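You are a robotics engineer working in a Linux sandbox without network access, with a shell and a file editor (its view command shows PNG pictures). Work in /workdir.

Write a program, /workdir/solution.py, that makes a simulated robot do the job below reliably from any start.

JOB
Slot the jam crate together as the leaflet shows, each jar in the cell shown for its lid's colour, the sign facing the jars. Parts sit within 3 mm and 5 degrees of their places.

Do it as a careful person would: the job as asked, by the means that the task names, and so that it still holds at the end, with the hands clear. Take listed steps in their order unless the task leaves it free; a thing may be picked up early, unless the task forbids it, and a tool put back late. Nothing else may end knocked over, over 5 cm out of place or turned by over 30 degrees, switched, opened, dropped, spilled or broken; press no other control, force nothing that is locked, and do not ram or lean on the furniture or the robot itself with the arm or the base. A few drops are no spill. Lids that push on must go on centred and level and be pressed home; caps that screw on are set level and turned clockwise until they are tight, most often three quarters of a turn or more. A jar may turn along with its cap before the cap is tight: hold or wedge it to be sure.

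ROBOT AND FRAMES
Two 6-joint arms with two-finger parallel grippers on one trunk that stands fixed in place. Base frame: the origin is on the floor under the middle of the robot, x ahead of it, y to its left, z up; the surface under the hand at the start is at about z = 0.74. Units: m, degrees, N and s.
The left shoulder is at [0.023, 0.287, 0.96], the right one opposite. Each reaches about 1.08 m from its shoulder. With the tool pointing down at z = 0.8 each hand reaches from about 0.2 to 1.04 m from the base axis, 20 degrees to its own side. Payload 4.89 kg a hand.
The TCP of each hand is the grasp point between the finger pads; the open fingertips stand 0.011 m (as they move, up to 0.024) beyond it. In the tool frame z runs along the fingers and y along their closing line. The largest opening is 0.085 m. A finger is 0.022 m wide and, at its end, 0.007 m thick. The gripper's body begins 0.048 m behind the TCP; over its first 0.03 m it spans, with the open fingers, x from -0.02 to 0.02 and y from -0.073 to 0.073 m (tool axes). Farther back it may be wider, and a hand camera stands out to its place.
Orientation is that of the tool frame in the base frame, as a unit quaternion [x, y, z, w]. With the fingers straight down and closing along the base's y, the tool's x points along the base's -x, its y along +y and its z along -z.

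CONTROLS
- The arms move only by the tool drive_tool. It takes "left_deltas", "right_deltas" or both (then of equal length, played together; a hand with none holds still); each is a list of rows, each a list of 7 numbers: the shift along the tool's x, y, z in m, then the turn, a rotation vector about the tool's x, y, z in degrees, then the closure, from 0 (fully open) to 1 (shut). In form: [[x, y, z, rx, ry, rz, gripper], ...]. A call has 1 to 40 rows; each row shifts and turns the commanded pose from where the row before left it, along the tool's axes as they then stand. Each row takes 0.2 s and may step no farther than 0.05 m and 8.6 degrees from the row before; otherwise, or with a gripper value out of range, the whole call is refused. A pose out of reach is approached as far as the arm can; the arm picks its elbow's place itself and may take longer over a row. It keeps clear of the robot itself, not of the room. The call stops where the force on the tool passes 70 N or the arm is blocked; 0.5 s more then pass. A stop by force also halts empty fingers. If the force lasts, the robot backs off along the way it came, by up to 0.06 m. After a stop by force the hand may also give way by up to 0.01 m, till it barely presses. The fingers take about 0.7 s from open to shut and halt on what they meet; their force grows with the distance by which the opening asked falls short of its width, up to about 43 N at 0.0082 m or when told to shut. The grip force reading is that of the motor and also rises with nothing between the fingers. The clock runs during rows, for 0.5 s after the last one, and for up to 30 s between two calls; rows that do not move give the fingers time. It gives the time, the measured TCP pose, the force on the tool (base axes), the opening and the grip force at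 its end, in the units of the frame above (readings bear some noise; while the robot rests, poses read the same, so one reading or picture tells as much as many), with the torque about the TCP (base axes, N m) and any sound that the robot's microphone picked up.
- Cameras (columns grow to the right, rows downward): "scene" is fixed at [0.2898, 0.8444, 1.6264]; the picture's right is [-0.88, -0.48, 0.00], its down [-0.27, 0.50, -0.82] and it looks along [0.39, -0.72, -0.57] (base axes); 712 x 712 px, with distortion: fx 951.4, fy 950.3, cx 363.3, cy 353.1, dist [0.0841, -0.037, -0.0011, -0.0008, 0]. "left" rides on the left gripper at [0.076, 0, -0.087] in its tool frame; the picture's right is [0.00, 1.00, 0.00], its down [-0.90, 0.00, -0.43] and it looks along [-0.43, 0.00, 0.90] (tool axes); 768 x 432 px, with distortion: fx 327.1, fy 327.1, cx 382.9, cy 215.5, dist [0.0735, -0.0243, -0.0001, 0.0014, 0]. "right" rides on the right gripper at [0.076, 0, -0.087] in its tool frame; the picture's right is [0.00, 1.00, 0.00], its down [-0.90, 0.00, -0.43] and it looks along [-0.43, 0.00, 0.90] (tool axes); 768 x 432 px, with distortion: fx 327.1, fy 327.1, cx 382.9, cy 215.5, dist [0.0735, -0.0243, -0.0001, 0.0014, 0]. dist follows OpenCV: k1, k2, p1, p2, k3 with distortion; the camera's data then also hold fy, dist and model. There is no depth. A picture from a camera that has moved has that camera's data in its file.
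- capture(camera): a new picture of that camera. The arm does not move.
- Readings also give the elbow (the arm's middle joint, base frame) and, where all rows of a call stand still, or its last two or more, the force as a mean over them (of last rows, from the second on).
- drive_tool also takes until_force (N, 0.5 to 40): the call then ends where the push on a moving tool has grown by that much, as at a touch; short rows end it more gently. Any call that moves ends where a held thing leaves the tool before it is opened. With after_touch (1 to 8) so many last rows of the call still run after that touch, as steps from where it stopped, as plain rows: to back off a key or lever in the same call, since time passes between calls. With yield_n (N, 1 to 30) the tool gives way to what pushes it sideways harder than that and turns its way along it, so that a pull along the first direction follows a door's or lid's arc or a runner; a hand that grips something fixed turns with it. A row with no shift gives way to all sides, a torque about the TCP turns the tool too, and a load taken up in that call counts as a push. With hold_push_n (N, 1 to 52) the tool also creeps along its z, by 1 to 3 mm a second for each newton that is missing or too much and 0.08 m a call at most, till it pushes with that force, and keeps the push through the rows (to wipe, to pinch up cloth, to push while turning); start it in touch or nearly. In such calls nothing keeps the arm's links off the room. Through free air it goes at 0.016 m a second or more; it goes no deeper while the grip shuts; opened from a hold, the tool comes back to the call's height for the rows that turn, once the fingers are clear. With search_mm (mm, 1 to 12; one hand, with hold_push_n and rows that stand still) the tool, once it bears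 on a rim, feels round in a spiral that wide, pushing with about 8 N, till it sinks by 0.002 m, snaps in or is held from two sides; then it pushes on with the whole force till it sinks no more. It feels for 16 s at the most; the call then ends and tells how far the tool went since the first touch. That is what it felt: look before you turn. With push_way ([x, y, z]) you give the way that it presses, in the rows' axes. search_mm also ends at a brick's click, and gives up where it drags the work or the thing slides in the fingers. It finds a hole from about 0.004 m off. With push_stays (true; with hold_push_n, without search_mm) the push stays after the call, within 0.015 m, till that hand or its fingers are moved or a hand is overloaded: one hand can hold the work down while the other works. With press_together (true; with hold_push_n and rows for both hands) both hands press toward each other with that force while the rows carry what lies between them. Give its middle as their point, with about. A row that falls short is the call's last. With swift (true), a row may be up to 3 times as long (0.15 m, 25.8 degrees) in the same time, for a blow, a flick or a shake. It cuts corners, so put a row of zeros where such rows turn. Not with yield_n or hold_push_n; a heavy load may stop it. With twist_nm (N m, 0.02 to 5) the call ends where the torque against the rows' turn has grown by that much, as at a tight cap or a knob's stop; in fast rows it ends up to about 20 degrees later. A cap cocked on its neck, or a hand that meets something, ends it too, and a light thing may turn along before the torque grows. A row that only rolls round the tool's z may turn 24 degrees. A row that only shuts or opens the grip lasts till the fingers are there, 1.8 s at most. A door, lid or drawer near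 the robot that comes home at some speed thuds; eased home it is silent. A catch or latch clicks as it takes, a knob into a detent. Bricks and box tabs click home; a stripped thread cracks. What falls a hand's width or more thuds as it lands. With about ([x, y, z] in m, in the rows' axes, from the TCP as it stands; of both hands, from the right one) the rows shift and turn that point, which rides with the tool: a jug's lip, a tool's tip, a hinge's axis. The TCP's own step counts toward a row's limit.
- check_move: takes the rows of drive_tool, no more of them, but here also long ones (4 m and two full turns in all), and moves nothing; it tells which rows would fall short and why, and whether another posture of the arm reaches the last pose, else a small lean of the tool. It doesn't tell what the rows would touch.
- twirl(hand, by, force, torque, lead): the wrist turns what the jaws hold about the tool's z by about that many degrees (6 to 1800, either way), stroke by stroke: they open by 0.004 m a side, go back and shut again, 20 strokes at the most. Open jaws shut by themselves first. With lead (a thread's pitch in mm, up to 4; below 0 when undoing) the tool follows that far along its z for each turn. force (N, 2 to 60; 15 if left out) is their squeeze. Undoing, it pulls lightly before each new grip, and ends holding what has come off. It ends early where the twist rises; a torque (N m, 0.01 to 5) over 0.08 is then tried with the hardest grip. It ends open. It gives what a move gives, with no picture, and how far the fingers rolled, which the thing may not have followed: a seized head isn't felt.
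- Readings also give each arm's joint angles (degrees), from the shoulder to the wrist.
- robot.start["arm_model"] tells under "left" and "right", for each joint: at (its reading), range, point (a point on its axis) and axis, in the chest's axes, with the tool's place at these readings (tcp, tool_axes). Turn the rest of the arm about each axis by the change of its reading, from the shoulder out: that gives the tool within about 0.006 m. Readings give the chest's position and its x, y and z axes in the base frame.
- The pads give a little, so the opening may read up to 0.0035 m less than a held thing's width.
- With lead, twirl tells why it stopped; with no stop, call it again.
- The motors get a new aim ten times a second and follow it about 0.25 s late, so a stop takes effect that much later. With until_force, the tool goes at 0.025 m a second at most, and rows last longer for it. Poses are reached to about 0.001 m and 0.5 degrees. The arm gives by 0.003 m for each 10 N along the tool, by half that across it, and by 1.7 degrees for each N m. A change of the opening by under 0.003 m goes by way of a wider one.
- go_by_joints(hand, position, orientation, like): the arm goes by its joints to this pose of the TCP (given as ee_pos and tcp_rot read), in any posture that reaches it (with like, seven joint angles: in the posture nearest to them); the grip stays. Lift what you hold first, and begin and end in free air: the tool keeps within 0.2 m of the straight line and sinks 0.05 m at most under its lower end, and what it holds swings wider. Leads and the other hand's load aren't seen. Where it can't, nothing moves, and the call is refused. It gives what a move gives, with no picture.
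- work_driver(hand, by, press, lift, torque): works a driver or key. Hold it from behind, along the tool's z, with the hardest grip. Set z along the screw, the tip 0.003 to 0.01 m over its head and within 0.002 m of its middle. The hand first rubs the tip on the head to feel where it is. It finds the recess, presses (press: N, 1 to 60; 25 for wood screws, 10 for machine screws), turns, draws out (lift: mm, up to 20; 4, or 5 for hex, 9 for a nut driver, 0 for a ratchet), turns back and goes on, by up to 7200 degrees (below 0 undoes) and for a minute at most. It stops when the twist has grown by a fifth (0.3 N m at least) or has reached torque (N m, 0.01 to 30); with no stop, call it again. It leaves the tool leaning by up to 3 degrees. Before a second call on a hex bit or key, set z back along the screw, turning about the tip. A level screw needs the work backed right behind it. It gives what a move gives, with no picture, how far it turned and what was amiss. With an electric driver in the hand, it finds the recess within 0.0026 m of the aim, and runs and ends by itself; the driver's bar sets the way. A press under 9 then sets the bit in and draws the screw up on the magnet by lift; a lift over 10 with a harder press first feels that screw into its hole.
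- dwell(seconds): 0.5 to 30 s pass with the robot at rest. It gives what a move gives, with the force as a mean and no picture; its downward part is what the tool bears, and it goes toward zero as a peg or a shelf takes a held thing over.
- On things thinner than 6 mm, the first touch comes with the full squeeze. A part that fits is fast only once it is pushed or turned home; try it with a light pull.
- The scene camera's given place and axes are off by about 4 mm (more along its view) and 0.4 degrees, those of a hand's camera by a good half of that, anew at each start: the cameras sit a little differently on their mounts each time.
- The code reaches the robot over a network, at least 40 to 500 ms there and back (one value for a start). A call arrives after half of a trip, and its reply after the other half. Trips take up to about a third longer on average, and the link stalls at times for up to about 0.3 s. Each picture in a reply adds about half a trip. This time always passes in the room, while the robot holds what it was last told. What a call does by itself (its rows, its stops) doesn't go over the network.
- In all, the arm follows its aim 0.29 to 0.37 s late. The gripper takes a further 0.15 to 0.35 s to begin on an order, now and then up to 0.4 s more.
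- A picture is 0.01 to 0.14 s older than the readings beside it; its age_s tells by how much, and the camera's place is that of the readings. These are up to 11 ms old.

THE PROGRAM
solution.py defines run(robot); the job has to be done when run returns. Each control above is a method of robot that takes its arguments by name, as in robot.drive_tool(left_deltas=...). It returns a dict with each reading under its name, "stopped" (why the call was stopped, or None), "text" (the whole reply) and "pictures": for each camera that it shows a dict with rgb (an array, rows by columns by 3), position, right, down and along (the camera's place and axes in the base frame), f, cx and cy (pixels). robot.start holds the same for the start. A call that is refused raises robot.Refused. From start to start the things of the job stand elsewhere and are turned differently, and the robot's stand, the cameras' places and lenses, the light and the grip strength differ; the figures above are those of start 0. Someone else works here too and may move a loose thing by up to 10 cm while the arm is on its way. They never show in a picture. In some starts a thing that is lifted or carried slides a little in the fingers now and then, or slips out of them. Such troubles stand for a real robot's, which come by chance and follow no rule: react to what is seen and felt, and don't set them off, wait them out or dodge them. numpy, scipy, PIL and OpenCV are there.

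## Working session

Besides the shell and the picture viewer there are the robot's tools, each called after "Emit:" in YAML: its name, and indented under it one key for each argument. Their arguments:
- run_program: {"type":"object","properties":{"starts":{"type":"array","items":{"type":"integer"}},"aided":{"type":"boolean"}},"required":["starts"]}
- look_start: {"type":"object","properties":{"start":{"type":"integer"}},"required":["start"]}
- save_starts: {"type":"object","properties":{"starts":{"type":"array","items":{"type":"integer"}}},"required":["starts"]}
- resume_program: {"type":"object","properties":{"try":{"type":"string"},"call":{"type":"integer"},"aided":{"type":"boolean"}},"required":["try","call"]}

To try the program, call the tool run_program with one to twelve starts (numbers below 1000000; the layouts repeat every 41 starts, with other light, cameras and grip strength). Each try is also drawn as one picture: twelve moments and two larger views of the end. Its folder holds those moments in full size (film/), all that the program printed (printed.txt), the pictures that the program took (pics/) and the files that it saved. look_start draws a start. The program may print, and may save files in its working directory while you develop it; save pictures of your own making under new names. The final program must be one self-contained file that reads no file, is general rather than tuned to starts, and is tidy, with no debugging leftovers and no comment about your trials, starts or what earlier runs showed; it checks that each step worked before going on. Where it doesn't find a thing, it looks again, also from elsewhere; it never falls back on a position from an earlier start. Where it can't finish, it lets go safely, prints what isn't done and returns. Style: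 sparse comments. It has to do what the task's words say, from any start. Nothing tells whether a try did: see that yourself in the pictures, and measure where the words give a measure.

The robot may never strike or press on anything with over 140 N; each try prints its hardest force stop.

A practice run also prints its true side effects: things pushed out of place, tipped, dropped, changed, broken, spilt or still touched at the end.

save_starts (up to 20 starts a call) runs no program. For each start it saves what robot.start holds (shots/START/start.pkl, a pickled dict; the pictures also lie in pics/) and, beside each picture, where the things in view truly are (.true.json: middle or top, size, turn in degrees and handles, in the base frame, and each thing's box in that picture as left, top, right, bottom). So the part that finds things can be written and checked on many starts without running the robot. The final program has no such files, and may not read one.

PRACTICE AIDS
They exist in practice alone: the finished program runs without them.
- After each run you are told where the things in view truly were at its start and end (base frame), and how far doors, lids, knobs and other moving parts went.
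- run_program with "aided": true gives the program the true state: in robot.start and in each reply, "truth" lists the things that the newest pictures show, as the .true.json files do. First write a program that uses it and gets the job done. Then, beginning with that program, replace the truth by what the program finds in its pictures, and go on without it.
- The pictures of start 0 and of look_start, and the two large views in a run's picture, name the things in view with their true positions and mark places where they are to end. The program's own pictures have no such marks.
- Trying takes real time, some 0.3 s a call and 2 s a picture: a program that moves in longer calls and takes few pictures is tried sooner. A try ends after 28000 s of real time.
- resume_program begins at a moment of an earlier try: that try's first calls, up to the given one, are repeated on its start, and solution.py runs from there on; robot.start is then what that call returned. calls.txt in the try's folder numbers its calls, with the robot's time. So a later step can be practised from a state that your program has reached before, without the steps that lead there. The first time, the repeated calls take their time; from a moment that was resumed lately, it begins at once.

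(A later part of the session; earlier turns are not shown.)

View /tmp/m2.png

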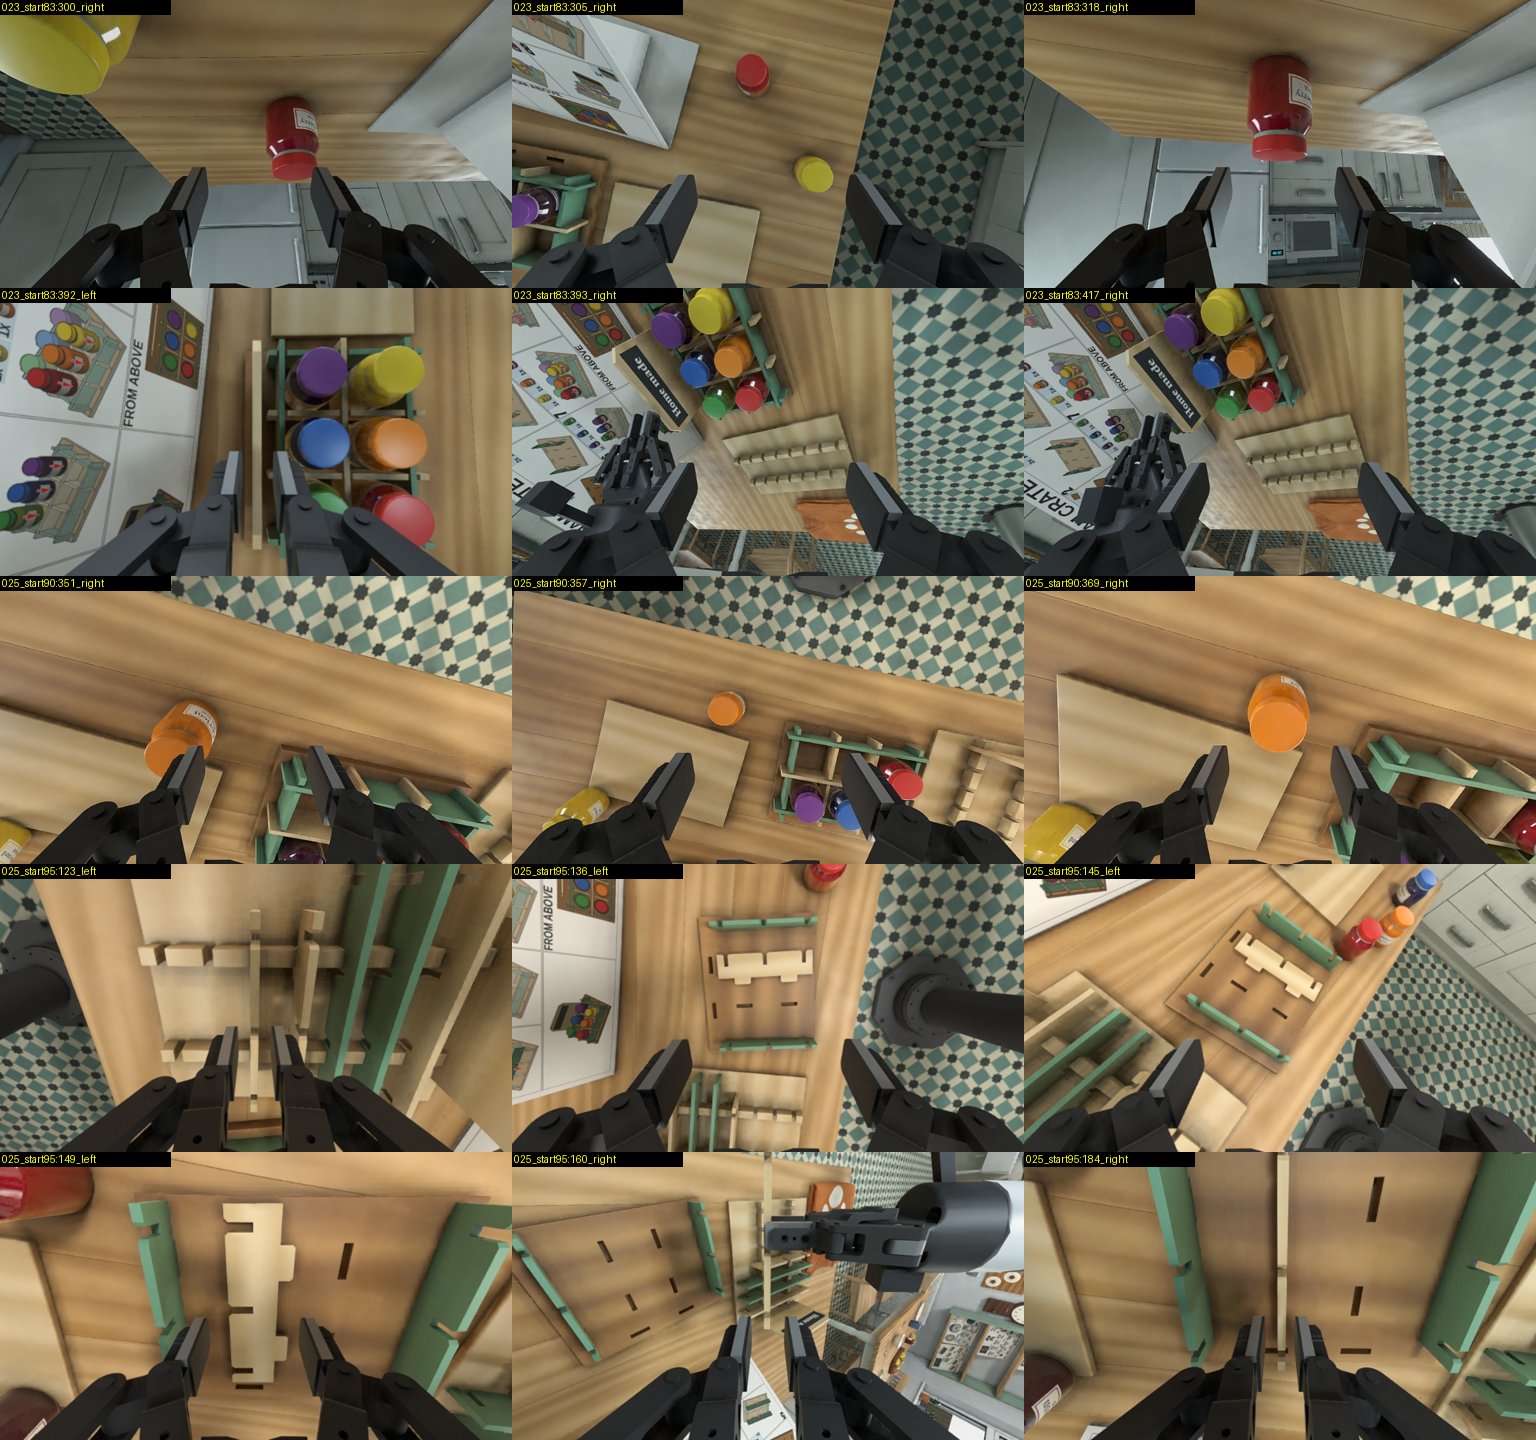

